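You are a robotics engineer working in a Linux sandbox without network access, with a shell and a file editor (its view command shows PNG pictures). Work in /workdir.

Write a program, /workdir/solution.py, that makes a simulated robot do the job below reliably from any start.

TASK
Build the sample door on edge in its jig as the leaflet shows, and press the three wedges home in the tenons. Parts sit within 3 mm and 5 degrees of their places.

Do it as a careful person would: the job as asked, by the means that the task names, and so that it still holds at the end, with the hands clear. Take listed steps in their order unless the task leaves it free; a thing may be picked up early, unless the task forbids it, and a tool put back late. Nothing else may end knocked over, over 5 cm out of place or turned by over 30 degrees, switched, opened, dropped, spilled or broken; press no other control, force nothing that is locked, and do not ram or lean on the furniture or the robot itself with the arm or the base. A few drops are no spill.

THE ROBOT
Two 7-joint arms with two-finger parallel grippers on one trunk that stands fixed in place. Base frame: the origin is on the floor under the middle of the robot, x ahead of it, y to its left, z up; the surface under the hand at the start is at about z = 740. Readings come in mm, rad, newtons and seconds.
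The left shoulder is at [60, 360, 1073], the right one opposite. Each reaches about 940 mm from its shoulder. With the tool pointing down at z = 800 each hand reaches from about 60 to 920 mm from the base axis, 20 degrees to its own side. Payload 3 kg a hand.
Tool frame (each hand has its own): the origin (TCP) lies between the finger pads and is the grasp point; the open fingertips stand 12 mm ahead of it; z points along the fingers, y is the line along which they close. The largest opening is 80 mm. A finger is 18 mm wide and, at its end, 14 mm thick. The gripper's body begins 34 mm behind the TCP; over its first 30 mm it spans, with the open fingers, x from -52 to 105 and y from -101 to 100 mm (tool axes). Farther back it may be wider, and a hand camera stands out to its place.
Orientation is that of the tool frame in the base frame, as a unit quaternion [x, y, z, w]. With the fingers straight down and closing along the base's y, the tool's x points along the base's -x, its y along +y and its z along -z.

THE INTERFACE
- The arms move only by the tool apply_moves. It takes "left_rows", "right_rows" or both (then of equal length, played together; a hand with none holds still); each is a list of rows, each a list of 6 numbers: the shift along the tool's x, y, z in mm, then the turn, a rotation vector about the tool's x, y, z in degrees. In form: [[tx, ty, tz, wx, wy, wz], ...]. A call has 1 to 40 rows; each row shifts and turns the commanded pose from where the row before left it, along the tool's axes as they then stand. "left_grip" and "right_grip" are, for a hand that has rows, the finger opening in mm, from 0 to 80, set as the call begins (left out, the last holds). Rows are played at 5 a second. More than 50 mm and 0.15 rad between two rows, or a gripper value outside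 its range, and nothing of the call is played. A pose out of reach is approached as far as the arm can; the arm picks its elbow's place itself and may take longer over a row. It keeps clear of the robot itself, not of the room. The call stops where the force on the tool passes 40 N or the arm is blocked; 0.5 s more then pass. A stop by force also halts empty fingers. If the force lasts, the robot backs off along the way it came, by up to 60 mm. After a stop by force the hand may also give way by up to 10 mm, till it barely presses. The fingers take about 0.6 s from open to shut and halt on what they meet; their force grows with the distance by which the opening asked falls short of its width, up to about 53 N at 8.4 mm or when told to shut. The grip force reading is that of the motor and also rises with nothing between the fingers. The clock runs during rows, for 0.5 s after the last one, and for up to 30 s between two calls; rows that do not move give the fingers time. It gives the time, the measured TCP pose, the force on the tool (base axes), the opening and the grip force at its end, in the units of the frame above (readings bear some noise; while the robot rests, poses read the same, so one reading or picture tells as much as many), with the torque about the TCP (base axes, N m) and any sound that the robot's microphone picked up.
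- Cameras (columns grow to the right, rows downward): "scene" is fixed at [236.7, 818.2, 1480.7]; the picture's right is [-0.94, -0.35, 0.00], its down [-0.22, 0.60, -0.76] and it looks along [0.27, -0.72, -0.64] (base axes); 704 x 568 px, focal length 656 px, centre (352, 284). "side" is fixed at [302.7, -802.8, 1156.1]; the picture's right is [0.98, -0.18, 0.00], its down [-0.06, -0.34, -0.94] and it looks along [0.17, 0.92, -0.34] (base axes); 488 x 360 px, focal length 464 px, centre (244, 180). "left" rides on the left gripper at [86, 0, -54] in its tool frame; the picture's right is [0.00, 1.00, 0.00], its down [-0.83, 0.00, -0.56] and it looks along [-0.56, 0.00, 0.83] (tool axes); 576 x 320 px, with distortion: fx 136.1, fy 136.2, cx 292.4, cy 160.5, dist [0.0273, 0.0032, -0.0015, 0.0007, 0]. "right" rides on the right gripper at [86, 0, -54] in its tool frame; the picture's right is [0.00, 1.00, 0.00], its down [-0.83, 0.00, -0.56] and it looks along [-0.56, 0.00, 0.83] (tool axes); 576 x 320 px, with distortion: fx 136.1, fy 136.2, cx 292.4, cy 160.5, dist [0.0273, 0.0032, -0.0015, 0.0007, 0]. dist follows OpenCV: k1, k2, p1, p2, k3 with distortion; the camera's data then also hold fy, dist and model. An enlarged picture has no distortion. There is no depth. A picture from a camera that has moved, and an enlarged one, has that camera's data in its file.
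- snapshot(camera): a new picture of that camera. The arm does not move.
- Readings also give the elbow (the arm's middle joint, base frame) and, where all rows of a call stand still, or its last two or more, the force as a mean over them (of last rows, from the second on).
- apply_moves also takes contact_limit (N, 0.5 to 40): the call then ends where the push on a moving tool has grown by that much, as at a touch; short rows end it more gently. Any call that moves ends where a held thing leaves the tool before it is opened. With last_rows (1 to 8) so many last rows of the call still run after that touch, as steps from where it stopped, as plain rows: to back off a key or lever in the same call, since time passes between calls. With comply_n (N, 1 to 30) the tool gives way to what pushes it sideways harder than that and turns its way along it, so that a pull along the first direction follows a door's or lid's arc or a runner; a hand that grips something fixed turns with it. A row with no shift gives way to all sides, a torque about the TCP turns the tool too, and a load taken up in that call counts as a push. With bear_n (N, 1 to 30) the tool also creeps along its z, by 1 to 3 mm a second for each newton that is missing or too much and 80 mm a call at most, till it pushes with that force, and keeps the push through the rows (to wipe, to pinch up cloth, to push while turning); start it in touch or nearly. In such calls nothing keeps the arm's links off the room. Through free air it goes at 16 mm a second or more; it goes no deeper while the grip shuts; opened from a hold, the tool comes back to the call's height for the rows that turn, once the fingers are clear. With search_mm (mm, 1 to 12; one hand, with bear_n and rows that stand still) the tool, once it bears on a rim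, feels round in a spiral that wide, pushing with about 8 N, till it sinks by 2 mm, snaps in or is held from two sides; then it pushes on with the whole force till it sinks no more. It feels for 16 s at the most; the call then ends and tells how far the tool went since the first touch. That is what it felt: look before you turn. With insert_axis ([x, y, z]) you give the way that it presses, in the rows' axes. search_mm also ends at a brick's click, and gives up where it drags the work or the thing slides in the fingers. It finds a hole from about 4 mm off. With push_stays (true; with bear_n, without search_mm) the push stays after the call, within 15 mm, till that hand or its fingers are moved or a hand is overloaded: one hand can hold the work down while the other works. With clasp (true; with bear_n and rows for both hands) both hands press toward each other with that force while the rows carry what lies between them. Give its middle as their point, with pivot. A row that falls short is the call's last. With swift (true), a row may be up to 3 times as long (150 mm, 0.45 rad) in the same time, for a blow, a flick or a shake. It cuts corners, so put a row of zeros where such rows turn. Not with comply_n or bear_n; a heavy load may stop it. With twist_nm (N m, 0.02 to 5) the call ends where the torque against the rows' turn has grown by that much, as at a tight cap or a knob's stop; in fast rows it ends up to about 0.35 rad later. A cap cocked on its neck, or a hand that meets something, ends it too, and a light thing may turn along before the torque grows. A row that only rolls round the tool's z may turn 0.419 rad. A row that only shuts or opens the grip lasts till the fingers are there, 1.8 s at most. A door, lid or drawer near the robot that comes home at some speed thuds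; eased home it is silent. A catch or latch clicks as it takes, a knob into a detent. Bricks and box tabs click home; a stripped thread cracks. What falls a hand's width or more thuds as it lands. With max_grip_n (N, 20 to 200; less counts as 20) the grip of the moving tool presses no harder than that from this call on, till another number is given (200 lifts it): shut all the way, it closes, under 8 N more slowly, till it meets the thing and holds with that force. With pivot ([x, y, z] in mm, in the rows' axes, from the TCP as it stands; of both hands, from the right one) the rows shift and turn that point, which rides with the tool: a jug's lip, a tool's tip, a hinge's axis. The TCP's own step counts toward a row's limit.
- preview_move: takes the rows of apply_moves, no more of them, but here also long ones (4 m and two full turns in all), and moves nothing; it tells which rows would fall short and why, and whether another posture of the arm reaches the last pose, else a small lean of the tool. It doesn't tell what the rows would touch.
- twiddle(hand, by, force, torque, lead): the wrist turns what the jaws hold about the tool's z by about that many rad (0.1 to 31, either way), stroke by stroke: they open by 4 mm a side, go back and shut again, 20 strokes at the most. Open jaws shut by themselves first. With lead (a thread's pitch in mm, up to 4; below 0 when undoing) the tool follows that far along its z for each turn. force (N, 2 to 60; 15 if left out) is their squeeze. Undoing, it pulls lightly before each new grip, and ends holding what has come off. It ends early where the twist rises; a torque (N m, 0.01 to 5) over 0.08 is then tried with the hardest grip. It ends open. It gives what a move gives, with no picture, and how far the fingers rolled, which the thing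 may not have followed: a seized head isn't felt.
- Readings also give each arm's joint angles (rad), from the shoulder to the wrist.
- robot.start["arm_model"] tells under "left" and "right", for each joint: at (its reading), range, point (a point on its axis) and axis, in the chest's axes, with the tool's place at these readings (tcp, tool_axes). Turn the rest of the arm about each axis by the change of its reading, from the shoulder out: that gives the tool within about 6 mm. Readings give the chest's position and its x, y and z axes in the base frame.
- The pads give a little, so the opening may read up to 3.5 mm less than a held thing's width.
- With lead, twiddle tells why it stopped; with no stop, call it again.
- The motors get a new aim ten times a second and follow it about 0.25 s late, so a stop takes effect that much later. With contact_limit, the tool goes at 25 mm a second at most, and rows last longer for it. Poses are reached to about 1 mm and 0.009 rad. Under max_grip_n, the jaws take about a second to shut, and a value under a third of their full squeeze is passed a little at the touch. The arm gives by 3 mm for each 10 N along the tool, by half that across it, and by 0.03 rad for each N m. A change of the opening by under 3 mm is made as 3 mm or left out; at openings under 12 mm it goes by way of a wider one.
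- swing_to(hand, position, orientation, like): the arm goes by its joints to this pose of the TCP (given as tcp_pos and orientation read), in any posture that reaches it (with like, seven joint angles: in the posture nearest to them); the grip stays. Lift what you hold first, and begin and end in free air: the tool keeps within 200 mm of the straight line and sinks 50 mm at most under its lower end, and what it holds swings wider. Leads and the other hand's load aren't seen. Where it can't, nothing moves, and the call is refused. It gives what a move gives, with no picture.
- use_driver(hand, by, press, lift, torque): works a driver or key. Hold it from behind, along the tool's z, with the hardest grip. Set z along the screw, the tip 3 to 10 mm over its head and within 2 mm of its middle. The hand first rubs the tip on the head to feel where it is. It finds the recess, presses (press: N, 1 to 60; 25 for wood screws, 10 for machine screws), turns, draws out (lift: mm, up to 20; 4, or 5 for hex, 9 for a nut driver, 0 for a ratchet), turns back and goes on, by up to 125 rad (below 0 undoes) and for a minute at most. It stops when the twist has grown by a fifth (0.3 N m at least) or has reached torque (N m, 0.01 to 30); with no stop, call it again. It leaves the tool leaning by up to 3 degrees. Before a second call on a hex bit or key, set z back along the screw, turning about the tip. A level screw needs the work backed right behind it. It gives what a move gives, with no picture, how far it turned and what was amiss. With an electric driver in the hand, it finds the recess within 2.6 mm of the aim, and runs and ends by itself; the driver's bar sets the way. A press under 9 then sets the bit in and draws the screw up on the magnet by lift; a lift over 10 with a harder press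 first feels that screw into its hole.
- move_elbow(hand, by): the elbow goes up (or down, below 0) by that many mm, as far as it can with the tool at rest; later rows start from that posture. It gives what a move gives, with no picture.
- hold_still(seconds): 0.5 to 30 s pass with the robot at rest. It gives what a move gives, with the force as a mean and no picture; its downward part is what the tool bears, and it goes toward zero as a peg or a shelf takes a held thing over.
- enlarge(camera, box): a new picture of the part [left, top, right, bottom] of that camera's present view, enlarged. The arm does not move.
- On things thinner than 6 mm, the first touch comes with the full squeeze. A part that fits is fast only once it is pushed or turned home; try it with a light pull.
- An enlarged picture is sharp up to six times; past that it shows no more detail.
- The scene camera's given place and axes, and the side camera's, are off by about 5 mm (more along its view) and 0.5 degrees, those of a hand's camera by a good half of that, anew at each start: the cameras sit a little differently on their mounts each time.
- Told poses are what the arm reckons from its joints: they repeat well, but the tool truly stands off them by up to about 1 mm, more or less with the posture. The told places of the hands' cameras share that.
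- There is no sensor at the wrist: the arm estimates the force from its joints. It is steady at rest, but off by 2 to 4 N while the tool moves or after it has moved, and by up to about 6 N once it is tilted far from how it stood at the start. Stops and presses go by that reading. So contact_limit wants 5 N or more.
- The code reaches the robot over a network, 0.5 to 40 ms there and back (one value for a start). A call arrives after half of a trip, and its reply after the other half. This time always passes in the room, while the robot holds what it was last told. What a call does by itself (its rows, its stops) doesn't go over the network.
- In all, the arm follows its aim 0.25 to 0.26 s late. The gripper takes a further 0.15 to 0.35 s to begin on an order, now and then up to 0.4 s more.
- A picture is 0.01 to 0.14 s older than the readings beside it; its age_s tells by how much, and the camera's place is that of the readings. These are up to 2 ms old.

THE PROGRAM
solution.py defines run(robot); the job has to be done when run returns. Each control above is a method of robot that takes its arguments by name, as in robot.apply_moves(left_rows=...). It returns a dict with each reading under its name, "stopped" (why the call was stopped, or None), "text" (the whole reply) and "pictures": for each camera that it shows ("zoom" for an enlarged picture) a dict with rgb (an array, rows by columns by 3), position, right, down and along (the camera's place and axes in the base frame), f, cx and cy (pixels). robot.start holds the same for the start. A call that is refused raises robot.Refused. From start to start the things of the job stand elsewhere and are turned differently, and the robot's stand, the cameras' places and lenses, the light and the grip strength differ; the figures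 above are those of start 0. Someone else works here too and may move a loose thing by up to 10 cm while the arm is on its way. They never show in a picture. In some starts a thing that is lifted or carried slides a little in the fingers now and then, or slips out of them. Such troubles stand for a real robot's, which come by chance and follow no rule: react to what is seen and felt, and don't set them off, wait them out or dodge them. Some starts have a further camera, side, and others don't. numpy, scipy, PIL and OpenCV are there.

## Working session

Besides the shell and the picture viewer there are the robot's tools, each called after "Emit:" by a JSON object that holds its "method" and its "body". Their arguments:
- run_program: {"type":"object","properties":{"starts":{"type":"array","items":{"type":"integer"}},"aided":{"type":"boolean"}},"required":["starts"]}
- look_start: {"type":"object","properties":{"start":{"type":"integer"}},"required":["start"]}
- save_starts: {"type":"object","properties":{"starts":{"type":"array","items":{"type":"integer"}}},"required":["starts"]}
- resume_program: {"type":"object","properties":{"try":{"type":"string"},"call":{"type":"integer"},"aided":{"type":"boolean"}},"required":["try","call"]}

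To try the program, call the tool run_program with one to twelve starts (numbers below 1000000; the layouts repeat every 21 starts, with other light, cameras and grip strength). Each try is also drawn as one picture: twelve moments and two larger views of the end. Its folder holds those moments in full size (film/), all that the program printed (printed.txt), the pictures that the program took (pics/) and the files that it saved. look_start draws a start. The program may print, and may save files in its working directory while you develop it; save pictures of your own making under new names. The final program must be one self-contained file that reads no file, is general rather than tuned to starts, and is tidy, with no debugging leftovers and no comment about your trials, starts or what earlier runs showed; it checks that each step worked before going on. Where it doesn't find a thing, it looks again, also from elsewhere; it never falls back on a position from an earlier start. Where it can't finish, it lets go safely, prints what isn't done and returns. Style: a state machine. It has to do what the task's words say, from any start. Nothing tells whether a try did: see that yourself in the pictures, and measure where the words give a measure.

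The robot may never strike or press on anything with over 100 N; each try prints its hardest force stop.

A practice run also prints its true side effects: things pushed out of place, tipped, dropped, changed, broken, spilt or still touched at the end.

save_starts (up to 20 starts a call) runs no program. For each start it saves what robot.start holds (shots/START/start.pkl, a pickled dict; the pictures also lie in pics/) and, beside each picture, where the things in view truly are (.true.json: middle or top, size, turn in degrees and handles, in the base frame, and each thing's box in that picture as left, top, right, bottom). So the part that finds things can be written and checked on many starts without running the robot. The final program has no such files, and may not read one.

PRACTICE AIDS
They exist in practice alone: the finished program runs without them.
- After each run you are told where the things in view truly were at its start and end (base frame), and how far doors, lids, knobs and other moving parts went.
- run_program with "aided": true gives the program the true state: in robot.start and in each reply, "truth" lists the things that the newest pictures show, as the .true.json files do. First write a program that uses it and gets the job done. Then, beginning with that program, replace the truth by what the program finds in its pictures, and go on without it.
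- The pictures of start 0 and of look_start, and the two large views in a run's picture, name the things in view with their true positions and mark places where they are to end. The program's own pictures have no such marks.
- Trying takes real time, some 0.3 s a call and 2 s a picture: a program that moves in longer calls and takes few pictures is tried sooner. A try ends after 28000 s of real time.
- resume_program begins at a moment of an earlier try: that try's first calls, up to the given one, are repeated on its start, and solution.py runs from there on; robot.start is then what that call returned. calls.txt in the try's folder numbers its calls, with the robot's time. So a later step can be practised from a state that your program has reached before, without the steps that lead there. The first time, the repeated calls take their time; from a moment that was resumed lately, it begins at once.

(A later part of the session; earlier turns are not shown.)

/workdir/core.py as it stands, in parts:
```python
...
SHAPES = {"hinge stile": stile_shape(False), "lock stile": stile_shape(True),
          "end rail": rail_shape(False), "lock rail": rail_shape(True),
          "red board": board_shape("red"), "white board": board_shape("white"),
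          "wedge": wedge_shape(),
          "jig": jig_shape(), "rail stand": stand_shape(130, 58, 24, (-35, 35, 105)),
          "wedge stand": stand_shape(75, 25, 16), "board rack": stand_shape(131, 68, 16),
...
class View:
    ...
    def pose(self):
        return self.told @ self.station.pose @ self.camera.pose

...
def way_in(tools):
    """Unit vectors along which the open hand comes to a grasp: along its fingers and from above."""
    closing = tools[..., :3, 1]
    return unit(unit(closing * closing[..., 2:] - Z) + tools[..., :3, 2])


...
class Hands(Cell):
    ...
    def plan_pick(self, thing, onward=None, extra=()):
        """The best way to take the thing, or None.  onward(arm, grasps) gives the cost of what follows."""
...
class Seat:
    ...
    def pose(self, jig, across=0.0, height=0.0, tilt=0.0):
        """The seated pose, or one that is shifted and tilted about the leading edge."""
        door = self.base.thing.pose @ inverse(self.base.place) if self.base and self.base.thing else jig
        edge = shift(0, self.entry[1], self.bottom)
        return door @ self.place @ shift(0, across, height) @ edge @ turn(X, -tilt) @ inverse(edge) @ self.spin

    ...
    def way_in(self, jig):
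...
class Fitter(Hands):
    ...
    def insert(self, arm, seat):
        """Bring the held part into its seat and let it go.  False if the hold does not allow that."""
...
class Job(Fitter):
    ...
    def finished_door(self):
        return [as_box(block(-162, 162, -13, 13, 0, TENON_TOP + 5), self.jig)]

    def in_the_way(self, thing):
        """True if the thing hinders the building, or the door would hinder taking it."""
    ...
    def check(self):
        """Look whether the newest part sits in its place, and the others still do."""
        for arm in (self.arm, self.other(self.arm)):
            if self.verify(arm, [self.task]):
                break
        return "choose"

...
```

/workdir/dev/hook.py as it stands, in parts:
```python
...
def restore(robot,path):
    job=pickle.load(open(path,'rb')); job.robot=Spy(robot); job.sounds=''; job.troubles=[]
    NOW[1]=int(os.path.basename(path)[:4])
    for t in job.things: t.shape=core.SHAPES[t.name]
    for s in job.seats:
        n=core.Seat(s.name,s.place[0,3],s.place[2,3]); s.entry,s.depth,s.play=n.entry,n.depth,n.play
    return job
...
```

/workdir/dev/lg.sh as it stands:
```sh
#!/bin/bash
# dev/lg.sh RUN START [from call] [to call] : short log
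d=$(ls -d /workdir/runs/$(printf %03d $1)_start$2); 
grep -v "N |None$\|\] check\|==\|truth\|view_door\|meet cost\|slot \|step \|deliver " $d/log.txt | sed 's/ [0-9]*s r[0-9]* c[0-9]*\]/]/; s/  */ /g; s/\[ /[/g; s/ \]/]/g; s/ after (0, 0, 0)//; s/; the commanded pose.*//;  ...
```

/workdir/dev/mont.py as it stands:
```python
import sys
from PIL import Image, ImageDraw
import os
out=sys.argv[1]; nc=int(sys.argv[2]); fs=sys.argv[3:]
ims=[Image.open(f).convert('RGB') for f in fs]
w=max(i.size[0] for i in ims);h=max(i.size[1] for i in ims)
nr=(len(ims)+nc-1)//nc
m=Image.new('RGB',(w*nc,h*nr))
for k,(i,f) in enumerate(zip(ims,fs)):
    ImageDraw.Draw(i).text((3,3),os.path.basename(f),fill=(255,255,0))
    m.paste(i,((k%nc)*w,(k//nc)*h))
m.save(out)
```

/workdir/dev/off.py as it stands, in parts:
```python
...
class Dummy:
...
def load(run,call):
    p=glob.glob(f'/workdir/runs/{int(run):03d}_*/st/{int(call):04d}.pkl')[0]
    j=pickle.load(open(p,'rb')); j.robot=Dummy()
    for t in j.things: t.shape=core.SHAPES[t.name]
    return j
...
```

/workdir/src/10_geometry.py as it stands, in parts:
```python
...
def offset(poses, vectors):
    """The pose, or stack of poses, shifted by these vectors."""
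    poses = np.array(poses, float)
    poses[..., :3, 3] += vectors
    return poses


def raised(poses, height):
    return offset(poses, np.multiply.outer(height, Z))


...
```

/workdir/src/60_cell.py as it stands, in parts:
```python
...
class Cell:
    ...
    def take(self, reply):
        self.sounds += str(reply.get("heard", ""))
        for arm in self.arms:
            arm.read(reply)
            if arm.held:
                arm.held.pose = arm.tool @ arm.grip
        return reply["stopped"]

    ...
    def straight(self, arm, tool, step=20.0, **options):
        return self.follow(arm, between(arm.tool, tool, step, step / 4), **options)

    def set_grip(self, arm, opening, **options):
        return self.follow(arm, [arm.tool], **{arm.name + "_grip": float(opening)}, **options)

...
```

View /tmp/a.png

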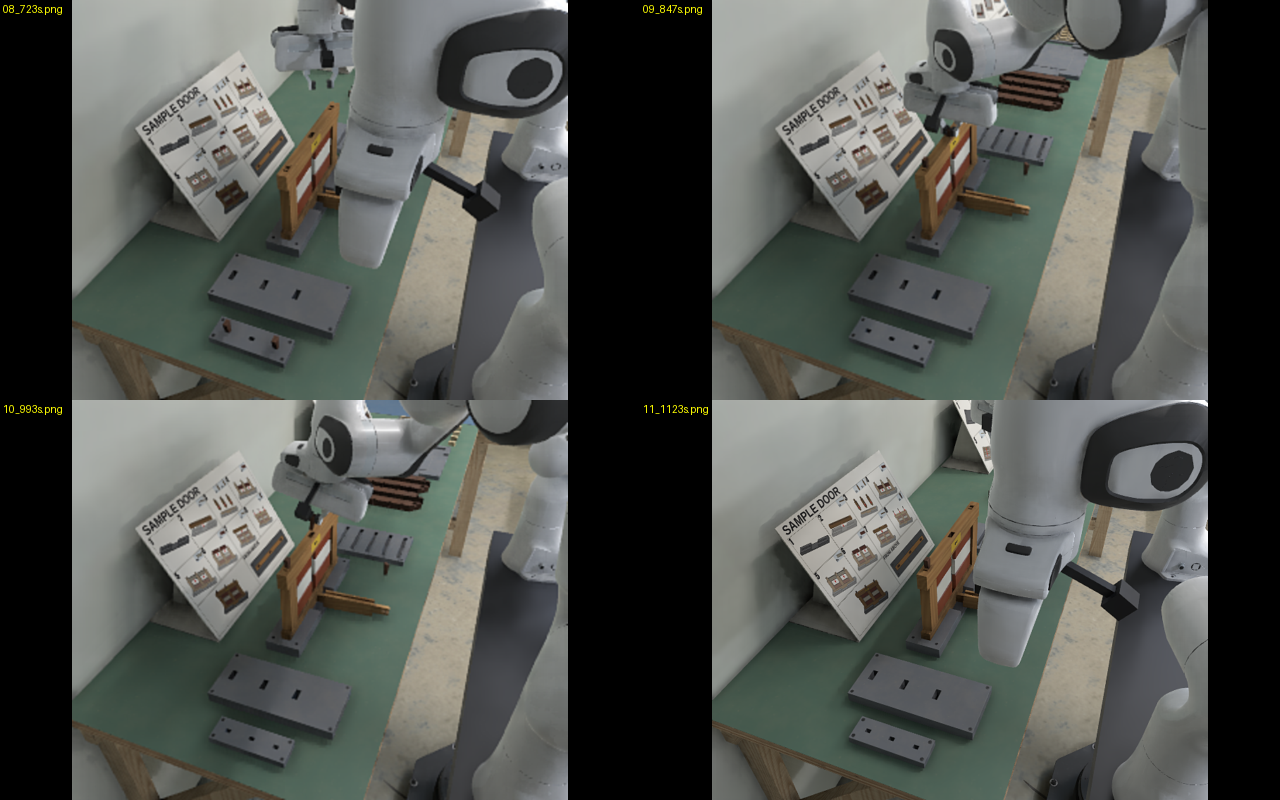

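```bash
cd /workdir && dev/lg.sh 18 0 0 260 | cut -c1-200; grep "check lock rail\|truth" runs/018_start0/log.txt | cut -c1-330 | head -20
```

```text
[12] bench 0.75 [555. 20. 740.] leaflet 0.95 [700. 8. 740.]
[46] found hinge stile 0.82 [428.17 -31.7 758.23] [-0. -0. 1.]
[46] found lock stile 0.80 [346.81 51. 758.28] [0. 0. 1.]
[46] found lock rail 0.78 [407.89 184.65 751.49] [-0. -1. 0.]
[46] found end rail 0.69 [728.5 436.63 751.13] [-0. 1. -0.]
[46] found end rail 0.76 [653.16 44.99 751.37] [0. 1. 0.]
[46] missing []
[46] drag end rail by [19.57 169.83 0.] 27 deg ease -9.0 -> 6.0 left cost 0.0
[50] confirm end rail q 0.82 moved [1. 0.2] #001
[52] > apply_moves stopped in row 6 (left hand): the force on the tool changed by as much as was asked
[55] fetch hinge stile at [428.17 -31.7 758.23] right cost 0.0 grasp [-0. 0. 3.5] z [0. -0. -1.] width 22.0 opening 48.0
[62] confirm hinge stile q 0.80 moved [0.8 0.6] #002
[70] grip hinge stile q 0.71 opening 22.0 change [0.03 0.83 0.23 0.19 0.12 -0.05] #003
[75] grip hinge stile q 0.71 opening 22.0 change [-0.03 -0.16 -0.07 -0.04 0.13 0.05] #004
[75] line_up hinge stile 0.0 right error [0.88 0.03 -0.77 -0.01 -0.07 0.07] #005
[76] entered 0 None at [-0.29 -0.43 0.36 0.33 -0.1 0.17] force [0.3 0.3 2.]
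[77] > apply_moves stopped in row 4 (right hand): the force on the tool changed by as much as was asked
[77] lowered drop 0.0 at [-0.08 -0.45 0.15 -0.09 -0.02 -0.25] force [-1.3 -3.7 2.7]
[83] fetch end rail at [728.5 436.63 751.13] left cost 0.9 grasp [0. 7. -10.] z [-0.01 0. -1.] width 36.0 opening 62.0
[89] confirm end rail q 0.78 moved [1.6 0.3] #007
[96] grip end rail q 0.79 opening 35.4 change [0.42 -0.32 0.21 -0.01 -0.07 -0.03] #008
[101] groove side 1 q 0.79 n 29 dark [0.77 0.84 0.87] #009
[104] groove side -1 q 0.62 n 28 dark [0.02 0.07 0.08] #010
[110] pass_on q 0.78 moved [1.3 0.1] #011
[119] grip end rail q 0.77 opening 9.0 change [-0.13 0.86 -0.2 0.28 -0.07 0.05] #012
[123] grip end rail q 0.64 opening 9.0 change [0.11 0.07 -0.11 -0.11 -0.31 0.03] #013
[123] line_up end rail -132.0 right error [0.4 -0.19 0.54 -0.01 -0.01 0.07] #014
[124] entered 0 None at [0.23 0.15 -0.68 -0.04 0.35 0.05] force [-1.1 0.3 -1.4]
[125] lowered drop 0.0 at [0.1 -0.94 -1.01 -0.04 -0.21 -0.05] force [-0.7 -3. 10.8]
[132] fetch lock rail at [407.89 184.65 751.49] left cost 0.9 grasp [0. -7. -80.] z [-0. -0. -1.] width 22.0 opening 48.0
[138] confirm lock rail q 0.80 moved [1.4 0.3] #016
[145] grip lock rail q 0.66 opening 21.2 change [0.2 0.82 0.15 0.04 -0.14 0.31] #017
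[149] groove side 1 q 0.84 n 36 dark [0.74 0.77 0.82] #018
[152] groove side -1 q 0.84 n 36 dark [0.55 0.59 0.62] #019
[158] pass_on q 0.79 moved [2.2 0.4] #020
[166] grip lock rail q 0.78 opening 8.7 change [-0.1 -0.18 -0.23 -0.1 0.01 -0.1] #021
[171] grip lock rail q 0.80 opening 8.7 change [-0.03 0.21 -0.1 0.15 -0.27 -0.05] #022
[171] line_up lock rail 0.0 right error [0.6 -1.03 -0.01 -0.04 0.01 -0.02] #023
[172] entered 0 None at [-0.35 0.42 -0.43 0.23 0.04 0.09] force [-1.5 -0.9 -0.8]
[173] lowered drop 0.0 at [-0.4 -0.88 -0.37 -0.09 -0.04 -0.26] force [-1.5 -4. 13.1]
[180] fetch end rail at [672.73 214.81 751.37] left cost 1.6 grasp [0. 10.14 -82.72] z [-0.05 -0.26 -0.97] width 22.0 opening 48.0
[185] confirm end rail q 0.80 moved [3.2 0.2] #025
[192] grip end rail q 0.67 opening 20.9 change [0.35 1.12 0.13 0.17 0.07 -0.44] #026
[196] groove side 1 q 0.78 n 36 dark [0.53 0.6 0.61] #027
[199] groove side -1 q 0.49 n 36 dark [-0.03 0.02 0.07] #028
[204] pass_on q 0.78 moved [1.9 0.6] #029
[213] grip end rail q 0.83 opening 9.0 change [0.03 -0.76 -0.2 -0.23 -0.05 -0.15] #030
[218] grip end rail q 0.79 opening 9.0 change [0.22 0.63 -0.06 -0.03 -0.11 0.14] #031
[218] line_up end rail 132.0 right error [0.47 -1.19 0.16 -0.06 0.04 -0.04] #032
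[219] entered 0 None at [0.11 -0.15 -0.68 -0.22 -0.02 0.19] force [-1.4 -0.8 0.8]
[220] lowered drop 0.0 at [-0.32 -0.52 -0.22 0.27 0.18 0.29] force [-1.8 -4.2 11.7]
[227] fetch red board at [576.31 -280.56 767.18] right cost 0.2 grasp [-16. 0. 20.] z [0. -0. -1.] width 9.0 opening 35.0
[231] confirm red board q 0.71 moved [1.2 0.4] #034
[238] grip red board q 0.55 opening 7.8 change [0.23 0.85 0.25 0.69 -0.09 -0.22] #035
[243] grip red board q 0.57 opening 7.8 change [0.11 -0.13 0.07 0.11 -0.03 0.1] #036
[243] line_up red board -66.0 right error [-0.08 -2.04 -0.45 -0.23 0.03 -0.07] #037
[244] entered 0 None at [-0.08 0.01 -0.37 -0.33 0.1 -0.29] force [-0.1 -2.4 0.4]
[245] lowered drop 54.0 at [-0.58 0.5 -0.35 -0.16 0.25 -0.19] force [-0.7 -2.8 2.3]
[252] fetch red board at [532.03 -280.28 767.16] right cost 0.2 grasp [-16. 0. 20.] z [-0. -0. -1.] width 9.0 opening 35.0
[257] confirm red board q 0.78 moved [1.6 0.4] #039
      truth: hinge stile [556, 20, 766] z [748, 784] yaw -90 tilt 0
      truth: hinge stile [556, 20, 766] z [748, 784] yaw -90 tilt 0; end rail [556, -112, 853] z [765, 942] yaw 90 tilt 0
      truth: hinge stile [556, 20, 766] z [748, 784] yaw -90 tilt 0; end rail [556, -112, 853] z [765, 942] yaw 90 tilt 0
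[180 256s r321 c35] check lock rail 0.0 q 0.09 n 389 colour 0.12 100 off [-0.65  0.7   1.85  0.4  -0.44  0.02]
      truth: hinge stile [556, 20, 766] z [748, 784] yaw -90 tilt 0; end rail [556, -112, 853] z [765, 942] yaw 90 tilt 0; end rail [556, 152, 853] z [765, 942] yaw -90 tilt 0
[227 340s r424 c39] check lock rail 0.0 q 0.06 n 540 colour 0.18 197 off [-0.25 -0.07  0.18  0.14  0.48 -0.05]
      truth: hinge stile [556, 20, 766] z [748, 784] yaw -90 tilt 0; end rail [556, -112, 853] z [765, 942] yaw 90 tilt 0; end rail [556, 152, 853] z [765, 942] yaw -90 tilt 0; red door board [556, -44, 800] z [778, 821] yaw -90 tilt 0
[252 375s r465 c45] check lock rail 0.0 q 0.10 n 215 colour 0.14 90 off [-1.86 -0.07  0.21  0.22 -0.28  0.05]
      truth: hinge stile [556, 20, 766] z [748, 784] yaw -90 tilt 0; end rail [556, -112, 853] z [765, 942] yaw 90 tilt 0; end rail [556, 152, 853] z [765, 942] yaw -91 tilt 0; red door board [556, 84, 800] z [778, 821] yaw -90 tilt 0; red door board [556, -44, 800] z [778, 821] yaw -90 tilt 0
[279 409s r506 c49] check lock rail 0.0 q 0.08 n 555 colour 0.13 210 off [ 0.12 -0.03 -0.75 -0.12  0.13 -0.06]
      truth: hinge stile [556, 20, 766] z [748, 784] yaw -90 tilt 0; end rail [556, -112, 853] z [765, 942] yaw 90 tilt 0; end rail [556, 152, 853] z [765, 942] yaw -91 tilt 0; red door board [556, 84, 800] z [778, 821] yaw -90 tilt 0; white door board [557, -45, 843] z [821, 865] yaw -91 tilt 0; red door board [556, -44, 800] z
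[304 443s r549 c55] check lock rail 0.0 q 0.07 n 273 colour 0.11 102 off [-0.64 -0.01 -0.21 -0.04 -0.33  0.03]
      truth: hinge stile [556, 20, 766] z [748, 784] yaw -90 tilt 0; end rail [556, -112, 853] z [765, 942] yaw 90 tilt 0; end rail [556, 152, 853] z [765, 942] yaw -90 tilt 0; red door board [556, 84, 800] z [778, 821] yaw -90 tilt 0; white door board [557, 87, 843] z [821, 865] yaw -90 tilt 0; white door board [557, -45, 843] 
[329 476s r589 c59] check lock rail 0.0 q 0.07 n 498 colour 0.11 167 off [ 0.03  0.31  1.34  0.42  0.18 -0.  ]
      truth: hinge stile [556, 20, 766] z [748, 784] yaw -90 tilt 0; end rail [556, -112, 853] z [765, 942] yaw 90 tilt 0; end rail [556, 152, 853] z [765, 942] yaw -90 tilt 0; red door board [556, 84, 800] z [778, 821] yaw -90 tilt 0; white door board [557, 87, 843] z [821, 865] yaw -90 tilt 0; white door board [557, -45, 843] 
[358 524s r641 c66] check lock rail 0.0 q 0.07 n 387 colour 0.13 118 off [0.35 0.03 0.03 0.2  0.04 0.01]
      truth: hinge stile [556, 20, 766] z [748, 784] yaw -90 tilt 0; end rail [556, -112, 853] z [765, 942] yaw 90 tilt 0; end rail [556, 152, 853] z [765, 942] yaw -90 tilt 0; red door board [556, -47, 887] z [865, 908] yaw -90 tilt 0; red door board [556, 84, 800] z [778, 821] yaw -90 tilt 0; white door board [557, 87, 843] z 
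[384 556s r681 c71] check lock rail 0.0 q 0.04 n 450 colour 0.10 150 off [ 0.4   0.24  0.27  0.05 -0.35 -0.09]
      truth: hinge stile [556, 20, 766] z [748, 784] yaw -90 tilt 0; lock stile [556, 20, 922] z [904, 940] yaw -90 tilt 0; end rail [556, -112, 853] z [765, 942] yaw 90 tilt 0; end rail [556, 152, 853] z [765, 942] yaw -90 tilt 0; red door board [556, -47, 887] z [865, 908] yaw -90 tilt 0; red door board [556, 84, 800] z [778, 
[414 597s r737 c77] check lock rail 0.0 q 0.15 n 136 colour 0.22 79 off [-0.09  0.24  0.93  0.29  0.09 -0.01]
```

```bash
cd /workdir && sed -n 170,182p runs/018_start0/calls.txt | cut -c1-300; python3 dev/mont.py /tmp/a.png 1 runs/018_start0/ov/023.jpg runs/018_start0/ov/024.jpg; awk '$1>=165 && $1<=182' runs/018_start0/quiet.txt; grep -n "^\[17[0-9] " runs/018_start0/log.txt | cut -c1-250
```

```text
170 245.1 s enlarge
171 245.1 s enlarge
172 248.8 s apply_moves
173 250.2 s apply_moves
174 251.7 s apply_moves
175 253.4 s apply_moves
176 255.8 s apply_moves
177 255.8 s enlarge
178 255.8 s enlarge
179 255.8 s enlarge
180 255.8 s enlarge
181 261.0 s apply_moves
182 262.1 s apply_moves
167 travel right left 0.7 0.3 joints [ 0.59  0.17  0.13  2.17 -0.33  0.63 -0.61] planned [ 0.4   0.17  0.33  2.16 -0.39  0.64 -0.57]
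176 travel right left 1.2 0.1 joints [ 0.85  0.12  0.13  2.19 -0.49  0.86  0.26] planned [ 0.53  0.14  0.45  2.19 -0.54  0.88  0.3 ]
181 travel right left 0.7 0.2 joints [ 0.22 -1.11 -0.41  2.71 -0.36  1.51  0.05] planned [-0.17 -1.02 -0.14  2.72 -0.12  1.43 -0.22]
87:[171 245s r302 c34] grip lock rail q 0.80 after (0, 0, 0) opening 8.7 change [-0.03  0.21 -0.1   0.15 -0.27 -0.05] #ov/022
88:[171 245s r302 c34] line_up lock rail 0.0 right error [ 0.6  -1.03 -0.01 -0.04  0.01 -0.02] #ov/023
89:[172 249s r310 c34]   entered 0 None at [-0.35  0.42 -0.43  0.23  0.04  0.09] force [-1.5 -0.9 -0.8]
90:[173 250s r313 c34]   lowered drop 0.0 at [-0.4  -0.88 -0.37 -0.09 -0.04 -0.26] force [-1.5 -4.  13.1]
91:[175 253s r317 c34] == check
```

View /tmp/a.png

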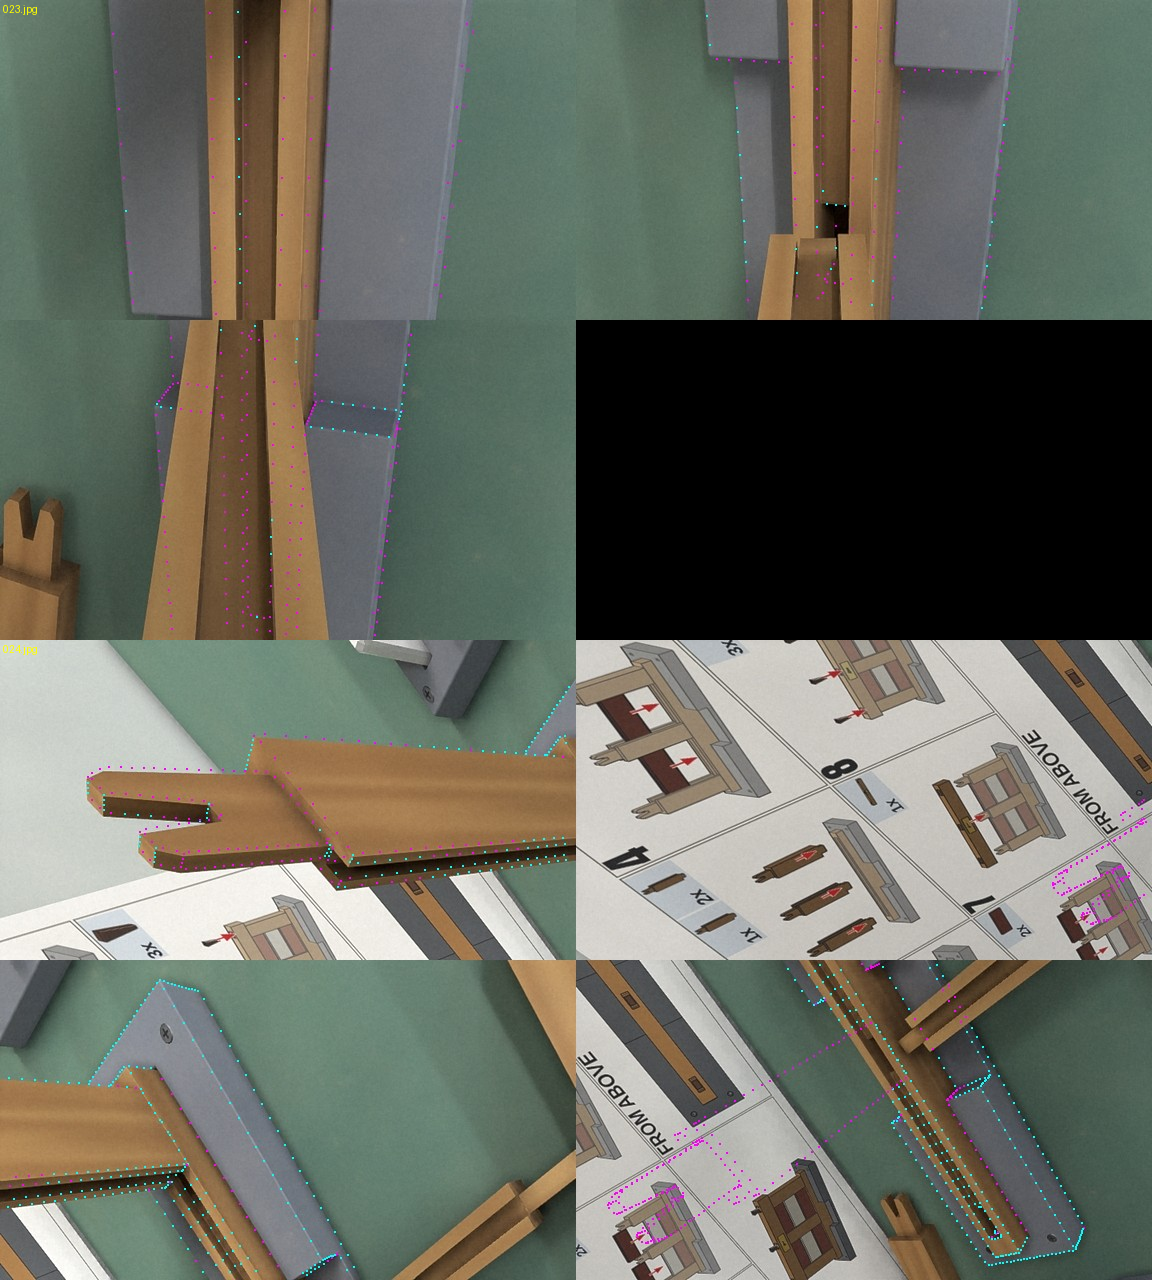

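```bash
cd /workdir && ls runs/018_start0/st | head -40 | tr '\n' ' '; cat > solution.py <<'F'
import sys
sys.path.insert(0,'/workdir/dev')
from hook import *
def run(robot):
    j=restore(robot,'/workdir/runs/018_start0/st/0175.pkl')
    j.take(robot.start)
    def show(tag):
        for cam in ('scene','side'):
            r=j.robot.snapshot(camera=cam)
            print(tag,cam,[(t['name'],t['centre'],t['yaw'],t['tilt']) for t in r.get('truth',[]) if 'rail' in t['name'] and 'stand' not in t['name']], j.arms[1].tool[:3,3], j.arms[1].opening)
        j.robot.snapshot(camera='right')
    arm=j.arms[1]
    show('lowered')
    j.set_grip(arm,26.7); show('opened')
    j.straight(arm, core.offset(arm.tool, -60 * core.way_in(arm.tool)), 12); show('up')
    j.check(); show('check')
F
```

```text
0000.pkl 0046.pkl 0046slide.pkl 0055.pkl 0055fetch.pkl 0070.pkl 0070fit_in.pkl 0079.pkl 0083.pkl 0083fetch.pkl 0096.pkl 0119.pkl 0119fit_in.pkl 0127.pkl 0132.pkl 0132fetch.pkl 0145.pkl 0166.pkl 0166fit_in.pkl 0175.pkl 0180.pkl 0180fetch.pkl 0192.pkl 0213.pkl 0213fit_in.pkl 0222.pkl 0227.pkl 0227fetch.pkl 0238.pkl 0238fit_in.pkl 0247.pkl 0252.pkl 0252fetch.pkl 0264.pkl 0264fit_in.pkl 0274.pkl 0279.pkl 0279fetch.pkl 0289.pkl 0289fit_in.pkl 
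```

Emit:
{"method": "resume_program", "body": {"try": "018_start0", "call": 173, "aided": true}}

```text
start 0: the program ran to its end; ended at 256 s after 19 calls; force stops 0; side effects: none; picture: runs/019_start0/film.png
truly, at the start (base frame, mm): hinge stile middle [429.0, -32.0, 758.0], turned -94.0 degrees; lock stile middle [348.0, 51.0, 758.0], turned -81.0 degrees; end rail middle [729.0, 436.0, 751.0], turned 28.0 degrees; lock rail middle [409.0, 184.0, 751.0], turned 59.0 degrees; end rail middle [654.0, 45.0, 751.0], turned 16.0 degrees; red door board middle [401.0, -280.0, 767.0], turned -90.0 degrees; red door board middle [533.0, -280.0, 767.0], turned -90.0 degrees; white door board middle [489.0, -280.0, 767.0], turned -90.0 degrees; white door board middle [621.0, -280.0, 767.0], turned -90.0 degrees; red door board middle [445.0, -280.0, 767.0], turned -90.0 degrees; red door board middle [577.0, -280.0, 767.0], turned -90.0 degrees; tenon wedge middle [468.0, 425.0, 763.0], turned -90.0 degrees; tenon wedge middle [516.0, 425.0, 763.0], turned -90.0 degrees; tenon wedge middle [564.0, 425.0, 763.0], turned -90.0 degrees; mitred side middle [521.0, -533.0, 751.0], turned 0.0 degrees; leaflet middle [795.0, 9.0, 873.0], turned -91.0 degrees
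truly, at the end (base frame, mm): hinge stile middle [556.0, 20.0, 766.0], turned -90.0 degrees; lock stile middle [348.0, 51.0, 758.0], turned -81.0 degrees; end rail middle [556.0, -112.0, 853.0], turned 90.0 degrees; lock rail middle [556.0, 20.0, 853.0], turned -90.0 degrees; end rail middle [674.0, 211.0, 751.0], turned -11.0 degrees; red door board middle [401.0, -280.0, 767.0], turned -90.0 degrees; red door board middle [533.0, -280.0, 767.0], turned -90.0 degrees; white door board middle [489.0, -280.0, 767.0], turned -90.0 degrees; white door board middle [621.0, -280.0, 767.0], turned -90.0 degrees; red door board middle [445.0, -280.0, 767.0], turned -90.0 degrees; red door board middle [577.0, -280.0, 767.0], turned -90.0 degrees; tenon wedge middle [468.0, 425.0, 763.0], turned -90.0 degrees; tenon wedge middle [516.0, 425.0, 763.0], turned -90.0 degrees; tenon wedge middle [564.0, 425.0, 763.0], turned -90.0 degrees; leaflet middle [795.0, 9.0, 873.0], turned -91.0 degrees
lowered scene [('end rail', [556.0, -112.0, 853.0], 90.0, 0), ('lock rail', [556.0, 21.0, 854.0], -90.0, 0), ('end rail', [674.0, 211.0, 751.0], -11.0, 90)] [556.1  19.4 918.3] 8.7
lowered side [('end rail', [556.0, -112.0, 853.0], 90.0, 0), ('lock rail', [556.0, 21.0, 854.0], -90.0, 0), ('end rail', [674.0, 211.0, 751.0], -11.0, 90)] [556.1  19.4 918.3] 8.7
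opened scene [('end rail', [559.0, -112.0, 854.0], 90.0, 2), ('lock rail', [561.0, 21.0, 854.0], -90.0, 3), ('end rail', [674.0, 211.0, 751.0], -11.0, 90)] [556.1  19.3 918.5] 26.7
opened side [('end rail', [558.0, -112.0, 854.0], 90.0, 1), ('lock rail', [561.0, 21.0, 854.0], -90.0, 3), ('end rail', [674.0, 211.0, 751.0], -11.0, 90)] [556.1  19.3 918.5] 26.7
up scene [('end rail', [556.0, -112.0, 853.0], 90.0, 0), ('lock rail', [556.0, 20.0, 854.0], -90.0, 0), ('end rail', [674.0, 211.0, 751.0], -11.0, 90)] [555.7  19.2 972.6] 26.7
up side [('end rail', [556.0, -112.0, 853.0], 90.0, 0), ('lock rail', [556.0, 20.0, 854.0], -90.0, 0), ('end rail', [674.0, 211.0, 751.0], -11.0, 90)] [555.7  19.2 972.6] 26.7
check scene [('end rail', [556.0, -112.0, 853.0], 90.0, 0), ('lock rail', [556.0, 20.0, 853.0], -90.0, 0), ('end rail', [674.0, 211.0, 751.0], -11.0, 90)] [402.7  68.9 973.9] 26.7
check side [('end rail', [556.0, -112.0, 853.0], 90.0, 0), ('lock rail', [556.0, 20.0, 853.0], -90.0, 0), ('end rail', [674.0, 211.0, 751.0], -11.0, 90)] [402.7  68.9 973.9] 26.7
```

```bash
cd /workdir && cat runs/019_start0/quiet.txt; cat > solution.py <<'F'
import sys
sys.path.insert(0,'/workdir/dev')
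from hook import *
def run(robot):
    j=restore(robot,'/workdir/runs/018_start0/st/0175.pkl')
    j.take(robot.start)
    def show(tag):
        for cam in ('scene','side'):
            r=j.robot.snapshot(camera=cam)
            print(tag,cam,[(t['name'],t['centre'],t['yaw'],t['tilt']) for t in r.get('truth',[]) if ('rail' in t['name'] or 'hinge' in t['name']) and 'stand' not in t['name']], j.arms[1].tool[:3,3], j.arms[1].opening)
        j.robot.snapshot(camera='right')
    show('now')
    for k in range(3):
        j.robot.hold_still(seconds=0.5); show('later')
F
```

```text
187 travel right left 0.8 0.3 joints [ 0.85  0.12  0.13  2.2  -0.49  0.85  0.26] planned [ 0.53  0.14  0.45  2.19 -0.54  0.88  0.3 ]
```

Emit:
{"method": "resume_program", "body": {"try": "018_start0", "call": 175, "aided": true}}

```text
start 0: the program ran to its end; ended at 257 s after 15 calls; force stops 0; side effects: none; picture: runs/020_start0/film.png
truly, at the start (base frame, mm): hinge stile middle [429.0, -32.0, 758.0], turned -94.0 degrees; lock stile middle [348.0, 51.0, 758.0], turned -81.0 degrees; end rail middle [729.0, 436.0, 751.0], turned 28.0 degrees; lock rail middle [409.0, 184.0, 751.0], turned 59.0 degrees; end rail middle [654.0, 45.0, 751.0], turned 16.0 degrees; red door board middle [401.0, -280.0, 767.0], turned -90.0 degrees; red door board middle [533.0, -280.0, 767.0], turned -90.0 degrees; white door board middle [489.0, -280.0, 767.0], turned -90.0 degrees; white door board middle [621.0, -280.0, 767.0], turned -90.0 degrees; red door board middle [445.0, -280.0, 767.0], turned -90.0 degrees; red door board middle [577.0, -280.0, 767.0], turned -90.0 degrees; tenon wedge middle [468.0, 425.0, 763.0], turned -90.0 degrees; tenon wedge middle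 [516.0, 425.0, 763.0], turned -90.0 degrees; tenon wedge middle [564.0, 425.0, 763.0], turned -90.0 degrees; mitred side middle [521.0, -533.0, 751.0], turned 0.0 degrees; leaflet middle [795.0, 9.0, 873.0], turned -91.0 degrees
truly, at the end (base frame, mm): hinge stile middle [556.0, 20.0, 766.0], turned -90.0 degrees; lock stile middle [347.0, 51.0, 758.0], turned -82.0 degrees; end rail middle [556.0, -112.0, 853.0], turned 90.0 degrees; lock rail middle [455.0, 10.0, 762.0], turned 1.0 degrees; end rail middle [674.0, 211.0, 751.0], turned -11.0 degrees; red door board middle [401.0, -280.0, 767.0], turned -90.0 degrees; red door board middle [533.0, -280.0, 767.0], turned -90.0 degrees; white door board middle [489.0, -280.0, 767.0], turned -90.0 degrees; white door board middle [621.0, -280.0, 767.0], turned -90.0 degrees; red door board middle [445.0, -280.0, 767.0], turned -90.0 degrees; red door board middle [577.0, -280.0, 767.0], turned -90.0 degrees; tenon wedge middle [468.0, 425.0, 763.0], turned -90.0 degrees; tenon wedge middle [516.0, 425.0, 763.0], turned -90.0 degrees; tenon wedge middle [564.0, 425.0, 763.0], turned -90.0 degrees; leaflet middle [795.0, 9.0, 873.0], turned -91.0 degrees
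now scene [('hinge stile', [556.0, 20.0, 766.0], -90.0, 0), ('end rail', [556.0, -112.0, 853.0], 90.0, 0), ('lock rail', [525.0, 19.0, 865.0], -90.0, 25), ('end rail', [674.0, 211.0, 751.0], -11.0, 90)] [555.7  19.1 972.1] 26.7
now side [('hinge stile', [556.0, 20.0, 766.0], -90.0, 0), ('end rail', [556.0, -112.0, 853.0], 90.0, 0), ('lock rail', [514.0, 19.0, 859.0], -90.0, 33), ('end rail', [674.0, 211.0, 751.0], -11.0, 90)] [555.7  19.1 972.1] 26.7
later scene [('hinge stile', [556.0, 20.0, 766.0], -90.0, 0), ('end rail', [556.0, -112.0, 853.0], 90.0, 0), ('lock rail', [455.0, 10.0, 762.0], 1.0, 94), ('end rail', [674.0, 211.0, 751.0], -11.0, 90)] [555.7  19.1 972.1] 26.7
later side [('hinge stile', [556.0, 20.0, 766.0], -90.0, 0), ('end rail', [556.0, -112.0, 853.0], 90.0, 0), ('lock rail', [455.0, 10.0, 762.0], 1.0, 94), ('end rail', [674.0, 211.0, 751.0], -11.0, 90)] [555.7  19.1 972.1] 26.7
later scene [('hinge stile', [556.0, 20.0, 766.0], -90.0, 0), ('end rail', [556.0, -112.0, 853.0], 90.0, 0), ('lock rail', [455.0, 10.0, 762.0], 1.0, 94), ('end rail', [674.0, 211.0, 751.0], -11.0, 90)] [555.7  19.1 972.1] 26.7
later side [('hinge stile', [556.0, 20.0, 766.0], -90.0, 0), ('end rail', [556.0, -112.0, 853.0], 90.0, 0), ('lock rail', [455.0, 10.0, 762.0], 1.0, 94), ('end rail', [674.0, 211.0, 751.0], -11.0, 90)] [555.7  19.1 972.1] 26.7
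later scene [('hinge stile', [556.0, 20.0, 766.0], -90.0, 0), ('end rail', [556.0, -112.0, 853.0], 90.0, 0), ('lock rail', [455.0, 10.0, 762.0], 1.0, 94), ('end rail', [674.0, 211.0, 751.0], -11.0, 90)] [555.7  19.1 972.1] 26.7
later side [('hinge stile', [556.0, 20.0, 766.0], -90.0, 0), ('end rail', [556.0, -112.0, 853.0], 90.0, 0), ('lock rail', [455.0, 10.0, 762.0], 1.0, 94), ('end rail', [674.0, 211.0, 751.0], -11.0, 90)] [555.7  19.1 972.1] 26.7
```

```bash
cd /workdir && ls runs/019_start0/pics | grep png | tr '\n' ' '; python3 - <<'F'
import cv2,glob,numpy as np
fs=sorted(glob.glob('/workdir/runs/019_start0/pics/*right.png'))
print(fs)
ims=[cv2.resize(cv2.imread(f)[90:290,192:392],None,fx=2.4,fy=2.4,interpolation=cv2.INTER_CUBIC) for f in fs[-3:]]
cv2.imwrite('/tmp/a.png',np.hstack(ims))
F
grep -o "the commanded pose[^|]*" runs/018_start0/log.txt | sort | uniq -c
```

```text
201_scene.png 202_side.png 203_right.png 205_scene.png 206_side.png 207_right.png 209_scene.png 210_side.png 211_right.png 213_zoom.png 214_zoom.png 215_zoom.png 216_zoom.png 217_scene.png 218_side.png 219_right.png ['/workdir/runs/019_start0/pics/203_right.png', '/workdir/runs/019_start0/pics/207_right.png', '/workdir/runs/019_start0/pics/211_right.png', '/workdir/runs/019_start0/pics/219_right.png']
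     18 the commanded pose is now the measured one 
      5 the commanded pose now lies on the row's line, as far along as the tool got 
```

View /tmp/a.png

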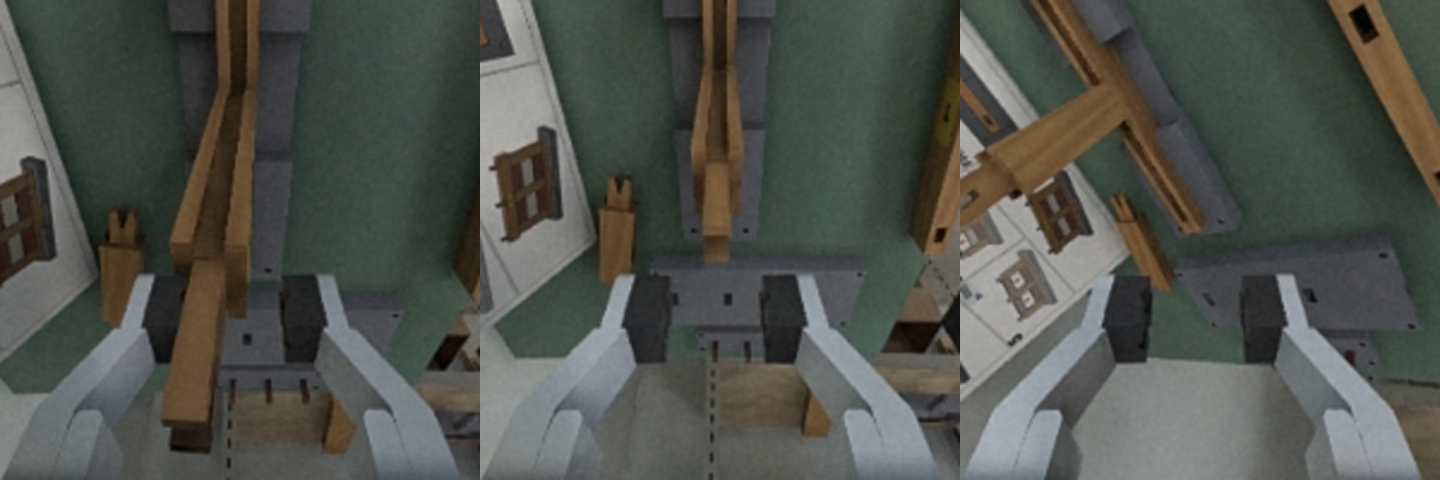

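```bash
cd /workdir && cat > solution.py <<'F'
import sys
sys.path.insert(0,'/workdir/dev')
from hook import *
def run(robot):
    j=restore(robot,'/workdir/runs/018_start0/st/0175.pkl')
    j.take(robot.start)
    arm=j.arms[1]
    def show(tag):
        r=j.robot.snapshot(camera='side')
        print(tag,[(t['name'][:4],t['centre'],t['tilt']) for t in r.get('truth',[]) if ('rail' in t['name'] or 'hinge' in t['name']) and t['centre'][2]>760 and 'stand' not in t['name']], arm.tool[:3,3], arm.opening, arm.force)
    show('lowered')
    j.set_grip(arm,26.7); show('opened')
    for k in range(4):
        j.take(j.robot.hold_still(seconds=0.5)); show('later')
    j.robot.enlarge(camera='right',box=[220,170,364,270])
    for k in range(5):
        j.straight(arm,core.raised(arm.tool,4)); show('up4')
        j.robot.enlarge(camera='right',box=[220,170,364,270])
F
```

```text
(no output)
```

Emit:
{"method": "resume_program", "body": {"try": "018_start0", "call": 173, "aided": true}}

```text
start 0: the program ran to its end; ended at 260 s after 27 calls; force stops 0; side effects: none; picture: runs/021_start0/film.png
truly, at the start (base frame, mm): hinge stile middle [429.0, -32.0, 758.0], turned -94.0 degrees; lock stile middle [348.0, 51.0, 758.0], turned -81.0 degrees; end rail middle [729.0, 436.0, 751.0], turned 28.0 degrees; lock rail middle [409.0, 184.0, 751.0], turned 59.0 degrees; end rail middle [654.0, 45.0, 751.0], turned 16.0 degrees; red door board middle [401.0, -280.0, 767.0], turned -90.0 degrees; red door board middle [533.0, -280.0, 767.0], turned -90.0 degrees; white door board middle [489.0, -280.0, 767.0], turned -90.0 degrees; white door board middle [621.0, -280.0, 767.0], turned -90.0 degrees; red door board middle [445.0, -280.0, 767.0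], turned -90.0 degrees; red door board middle [577.0, -280.0, 767.0], turned -90.0 degrees; tenon wedge middle [468.0, 425.0, 763.0], turned -90.0 degrees; tenon wedge middle [516.0, 425.0, 763.0], turned -90.0 degrees; tenon wedge middle [564.0, 425.0, 763.0], turned -90.0 degrees; mitred side middle [521.0, -533.0, 751.0], turned 0.0 degrees; leaflet middle [795.0, 9.0, 873.0], turned -91.0 degrees
truly, at the end (base frame, mm): hinge stile middle [556.0, 20.0, 766.0], turned -90.0 degrees; lock stile middle [348.0, 51.0, 758.0], turned -81.0 degrees; end rail middle [556.0, -112.0, 853.0], turned 90.0 degrees; lock rail middle [556.0, 20.0, 853.0], turned -90.0 degrees; end rail middle [674.0, 211.0, 751.0], turned -11.0 degrees; red door board middle [401.0, -280.0, 767.0], turned -90.0 degrees; red door board middle [533.0, -280.0, 767.0], turned -90.0 degrees; white door board middle [489.0, -280.0, 767.0], turned -90.0 degrees; white door board middle [621.0, -280.0, 767.0], turned -90.0 degrees; red door board middle [445.0, -280.0, 767.0], turned -90.0 degrees; red door board middle [577.0, -280.0, 767.0], turned -90.0 degrees; tenon wedge middle [468.0, 425.0, 763.0], turned -90.0 degrees; tenon wedge middle [516.0, 425.0, 763.0], turned -90.0 degrees; tenon wedge middle [564.0, 425.0, 763.0], turned -90.0 degrees; leaflet middle [795.0, 9.0, 873.0], turned -91.0 degrees
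lowered [('hing', [556.0, 20.0, 766.0], 0), ('end ', [556.0, -112.0, 853.0], 0), ('lock', [556.0, 21.0, 854.0], 0)] [556.1  19.4 918.3] 8.7 [-1.5 -4.  13.1]
opened [('hing', [556.0, 20.0, 766.0], 1), ('end ', [558.0, -112.0, 854.0], 1), ('lock', [561.0, 21.0, 854.0], 3)] [556.1  19.4 918.5] 26.7 [-0.3 -1.3  2.4]
later [('hing', [556.0, 20.0, 766.0], 1), ('end ', [558.0, -112.0, 854.0], 1), ('lock', [561.0, 21.0, 854.0], 3)] [556.2  19.4 918.5] 26.7 [-0.2 -1.2  2.2]
later [('hing', [556.0, 20.0, 766.0], 0), ('end ', [558.0, -112.0, 854.0], 1), ('lock', [560.0, 20.0, 854.0], 3)] [556.1  19.4 918.4] 26.7 [-0.3 -1.3  1.8]
later [('hing', [556.0, 20.0, 766.0], 0), ('end ', [556.0, -112.0, 853.0], 0), ('lock', [556.0, 20.0, 854.0], 0)] [556.2  19.4 918.3] 26.7 [-0.1 -1.4  1.7]
later [('hing', [556.0, 20.0, 766.0], 0), ('end ', [556.0, -112.0, 853.0], 0), ('lock', [556.0, 20.0, 853.0], 0)] [556.2  19.4 918.4] 26.7 [-0.1 -1.4  1.9]
up4 [('hing', [556.0, 20.0, 766.0], 0), ('end ', [556.0, -112.0, 853.0], 0), ('lock', [556.0, 20.0, 853.0], 0)] [555.3  19.2 916.4] 26.7 [ 0.2 -0.4  1.5]
up4 [('hing', [556.0, 20.0, 766.0], 0), ('end ', [556.0, -112.0, 853.0], 0), ('lock', [556.0, 20.0, 853.0], 0)] [555.2  19.2 920.3] 26.7 [ 1.4 -0.9  1.9]
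up4 [('hing', [556.0, 20.0, 766.0], 0), ('end ', [556.0, -112.0, 853.0], 0), ('lock', [556.0, 20.0, 853.0], 0)] [555.1  18.9 924.8] 26.7 [-0.4 -1.3  1.5]
up4 [('hing', [556.0, 20.0, 766.0], 0), ('end ', [556.0, -112.0, 853.0], 0), ('lock', [556.0, 20.0, 853.0], 0)] [555.1  18.9 928.7] 26.7 [-1.7  0.  -0.7]
up4 [('hing', [556.0, 20.0, 766.0], 0), ('end ', [556.0, -112.0, 853.0], 0), ('lock', [556.0, 20.0, 853.0], 0)] [555.4  18.9 932.6] 26.7 [-0.7 -2.3  0.6]
```

```bash
cd /workdir
cat > /tmp/t.py <<'F'
import sys; sys.path.insert(0,'/workdir/dev')
from off import *
import pickle
def ld(d,c):
    j=pickle.load(open(f'/workdir/runs/{d}/st/{c:04d}.pkl','rb')); j.robot=Dummy()
    for t in j.things: t.shape=core.SHAPES[t.name]
    return j
for c in (139,156,293):
    j=ld('018_start5',c)
    t=[t for t in j.things if t.loose and 'rail' in t.name and t.pose[1,3]<-200][0]
    print(c,j.state,t.pose, j.in_the_way(t))
    p=j.plan_pick(t); print(p and (p.cost,p.arm.name,(t.pose@p.grasp.poses)[:3,2:],p.grasp.widths))
    ev=j.things; j.things=[x for x in ev if not x.loose]
    p=j.plan_pick(t,None,j.finished_door()); print(p and (p.cost,p.arm.name,(t.pose@p.grasp.poses)[:3,2:],p.grasp.widths))
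    j.things=ev
print([(t.name,t.pose[:3,3]) for t in j.things])
F
OMP_NUM_THREADS=1 python3 /tmp/t.py; grep "step " runs/018_start5/log.txt | cut -c1-200; grep -n "def topmap" -A25 dev/dv.py
```

```text
139 choose [[  -1.     -0.02    0.08  724.6 ]
 [   0.08    0.      1.   -245.13]
 [  -0.02    1.      0.    750.65]
 [   0.      0.      0.      1.  ]] False
(np.float64(4.301122705575721), 'right', array([[   0.12,  717.12],
       [  -0.01, -324.79],
       [  -0.99,  760.04]]), np.float64(23.8))
(np.float64(2.99604213939594), 'right', array([[   0.05,  717.7 ],
       [   0.5 , -330.1 ],
       [  -0.87,  759.7 ]]), np.float64(22.0))
156 choose [[  -1.     -0.02    0.08  724.6 ]
 [   0.08    0.      1.   -245.13]
 [  -0.02    1.      0.    750.65]
 [   0.      0.      0.      1.  ]] False
(np.float64(4.301122705575721), 'right', array([[   0.12,  717.12],
       [  -0.01, -324.79],
       [  -0.99,  760.04]]), np.float64(23.8))
(np.float64(2.99604213939594), 'right', array([[   0.05,  717.7 ],
       [   0.5 , -330.1 ],
       [  -0.87,  759.7 ]]), np.float64(22.0))
293 choose [[  -1.     -0.02    0.08  724.6 ]
 [   0.08    0.      1.   -245.13]
 [  -0.02    1.      0.    750.65]
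 [   0.      0.      0.      1.  ]] False
None
(np.float64(2.99604213939594), 'right', array([[   0.05,  717.7 ],
       [   0.5 , -330.1 ],
       [  -0.87,  759.7 ]]), np.float64(22.0))
[('jig', array([ 655.  , -129.63,  739.43])), ('rail stand', array([609.52, 160.72, 739.98])), ('wedge stand', array([614.55, 275.82, 739.89])), ('board rack', array([ 610.9 , -430.15,  738.98])), ('leaflet', array([ 792.95, -129.28,  743.79])), ('red board', array([ 500.25, -430.11,  766.48])), ('red board', array([ 544.32, -429.82,  766.58])), ('white board', array([ 588.4 , -430.06,  766.76])), ('red board', array([ 632.71, -429.68,  766.53])), ('red board', array([ 676.86, -429.87,  766.37])), ('white board', array([ 720.82, -429.91,  766.3 ])), ('wedge', array([566.59, 275.89, 763.13])), ('wedge', array([614.69, 275.95, 762.87])), ('wedge', array([662.65, 276.06, 762.85])), ('hinge stile', array([ 654.87, -130.04,  765.62])), ('lock stile', array([ 490.29, -159.84,  758.36])), ('end rail', array([ 654.57, -262.2 ,  852.87])), ('end rail', array([ 724.6 , -245.13,  750.65])), ('lock rail', array([ 654.32, -130.2 ,  853.12]))]
[45 35s r67 c24] step hinge stile hindering [('end rail', array([730., -67.])), ('lock rail', array([ 749., -163.]))]
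[53 67s r88 c26] step hinge stile hindering [('end rail', array([730., -67.])), ('lock rail', array([ 749., -163.]))]
[61 76s r97 c28] step hinge stile hindering [('end rail', array([730., -68.])), ('lock rail', array([ 749., -163.]))]
[70 87s r107 c30] step hinge stile hindering [('end rail', array([731., -68.])), ('lock rail', array([ 749., -163.]))]
[86 108s r128 c32] step hinge stile hindering [('lock rail', array([ 749., -163.]))]
[94 123s r143 c34] step hinge stile hindering []
[139 169s r200 c49] step hinge stile hindering []
[156 202s r230 c53] step hinge stile hindering []
[197 254s r296 c57] step end rail hindering []
[244 330s r387 c63] step end rail hindering []
[293 410s r485 c70] step end rail hindering []
[327 442s r522 c78] step end rail hindering []
[361 480s r563 c86] step end rail hindering []
26:def topmap(c,extra=(),title='',s=0.55):
27-    from core import moved,block,BENCH_TOP
28-    W,H=int(1000*s),int(700*s); im=np.full((H,W,3),30,np.uint8); o=c.bench[:3,3]
29-    def px(p): return np.rint(np.c_[(520-(p[:,1]-o[1]))*s,(360-(p[:,0]-o[0]))*s]).astype(np.int32)
30-    def poly(p,col,fill=True):
31-        h=cv2.convexHull(px(p))
32-        if fill: cv2.fillConvexPoly(im,h,col)
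33-        cv2.polylines(im,[h],True,(0,0,0) if fill else col,1)
34-    poly(moved(c.bench,BENCH_TOP),(50,90,60))
35-    for t in sorted(c.things,key=lambda t:t.pose[2,3]):
36-        col={'wood':(220,150,60),'grey':(120,120,130),'white':(230,230,230),'red':(190,60,50),'brown':(110,70,40)}[t.shape.colour]
37-        for p in t.shape.pieces: poly(moved(t.pose,p),col)
38-        if t.shape.colour=='wood': cv2.putText(im,'%d'%(t.pose[2,3]-740),tuple(px(t.pose[None,:3,3])[0]+(4,-8)),0,.4,(255,255,0),1)
39-    for b in extra:
40-        poly(b[:3]+block(-b[3],b[3],-b[4],b[4],-b[5],b[5])@b[6:].reshape(3,3).T,(0,255,255),False)
41-    cv2.putText(im,title,(4,16),0,.55,(255,255,255),1)
42-    return im
```

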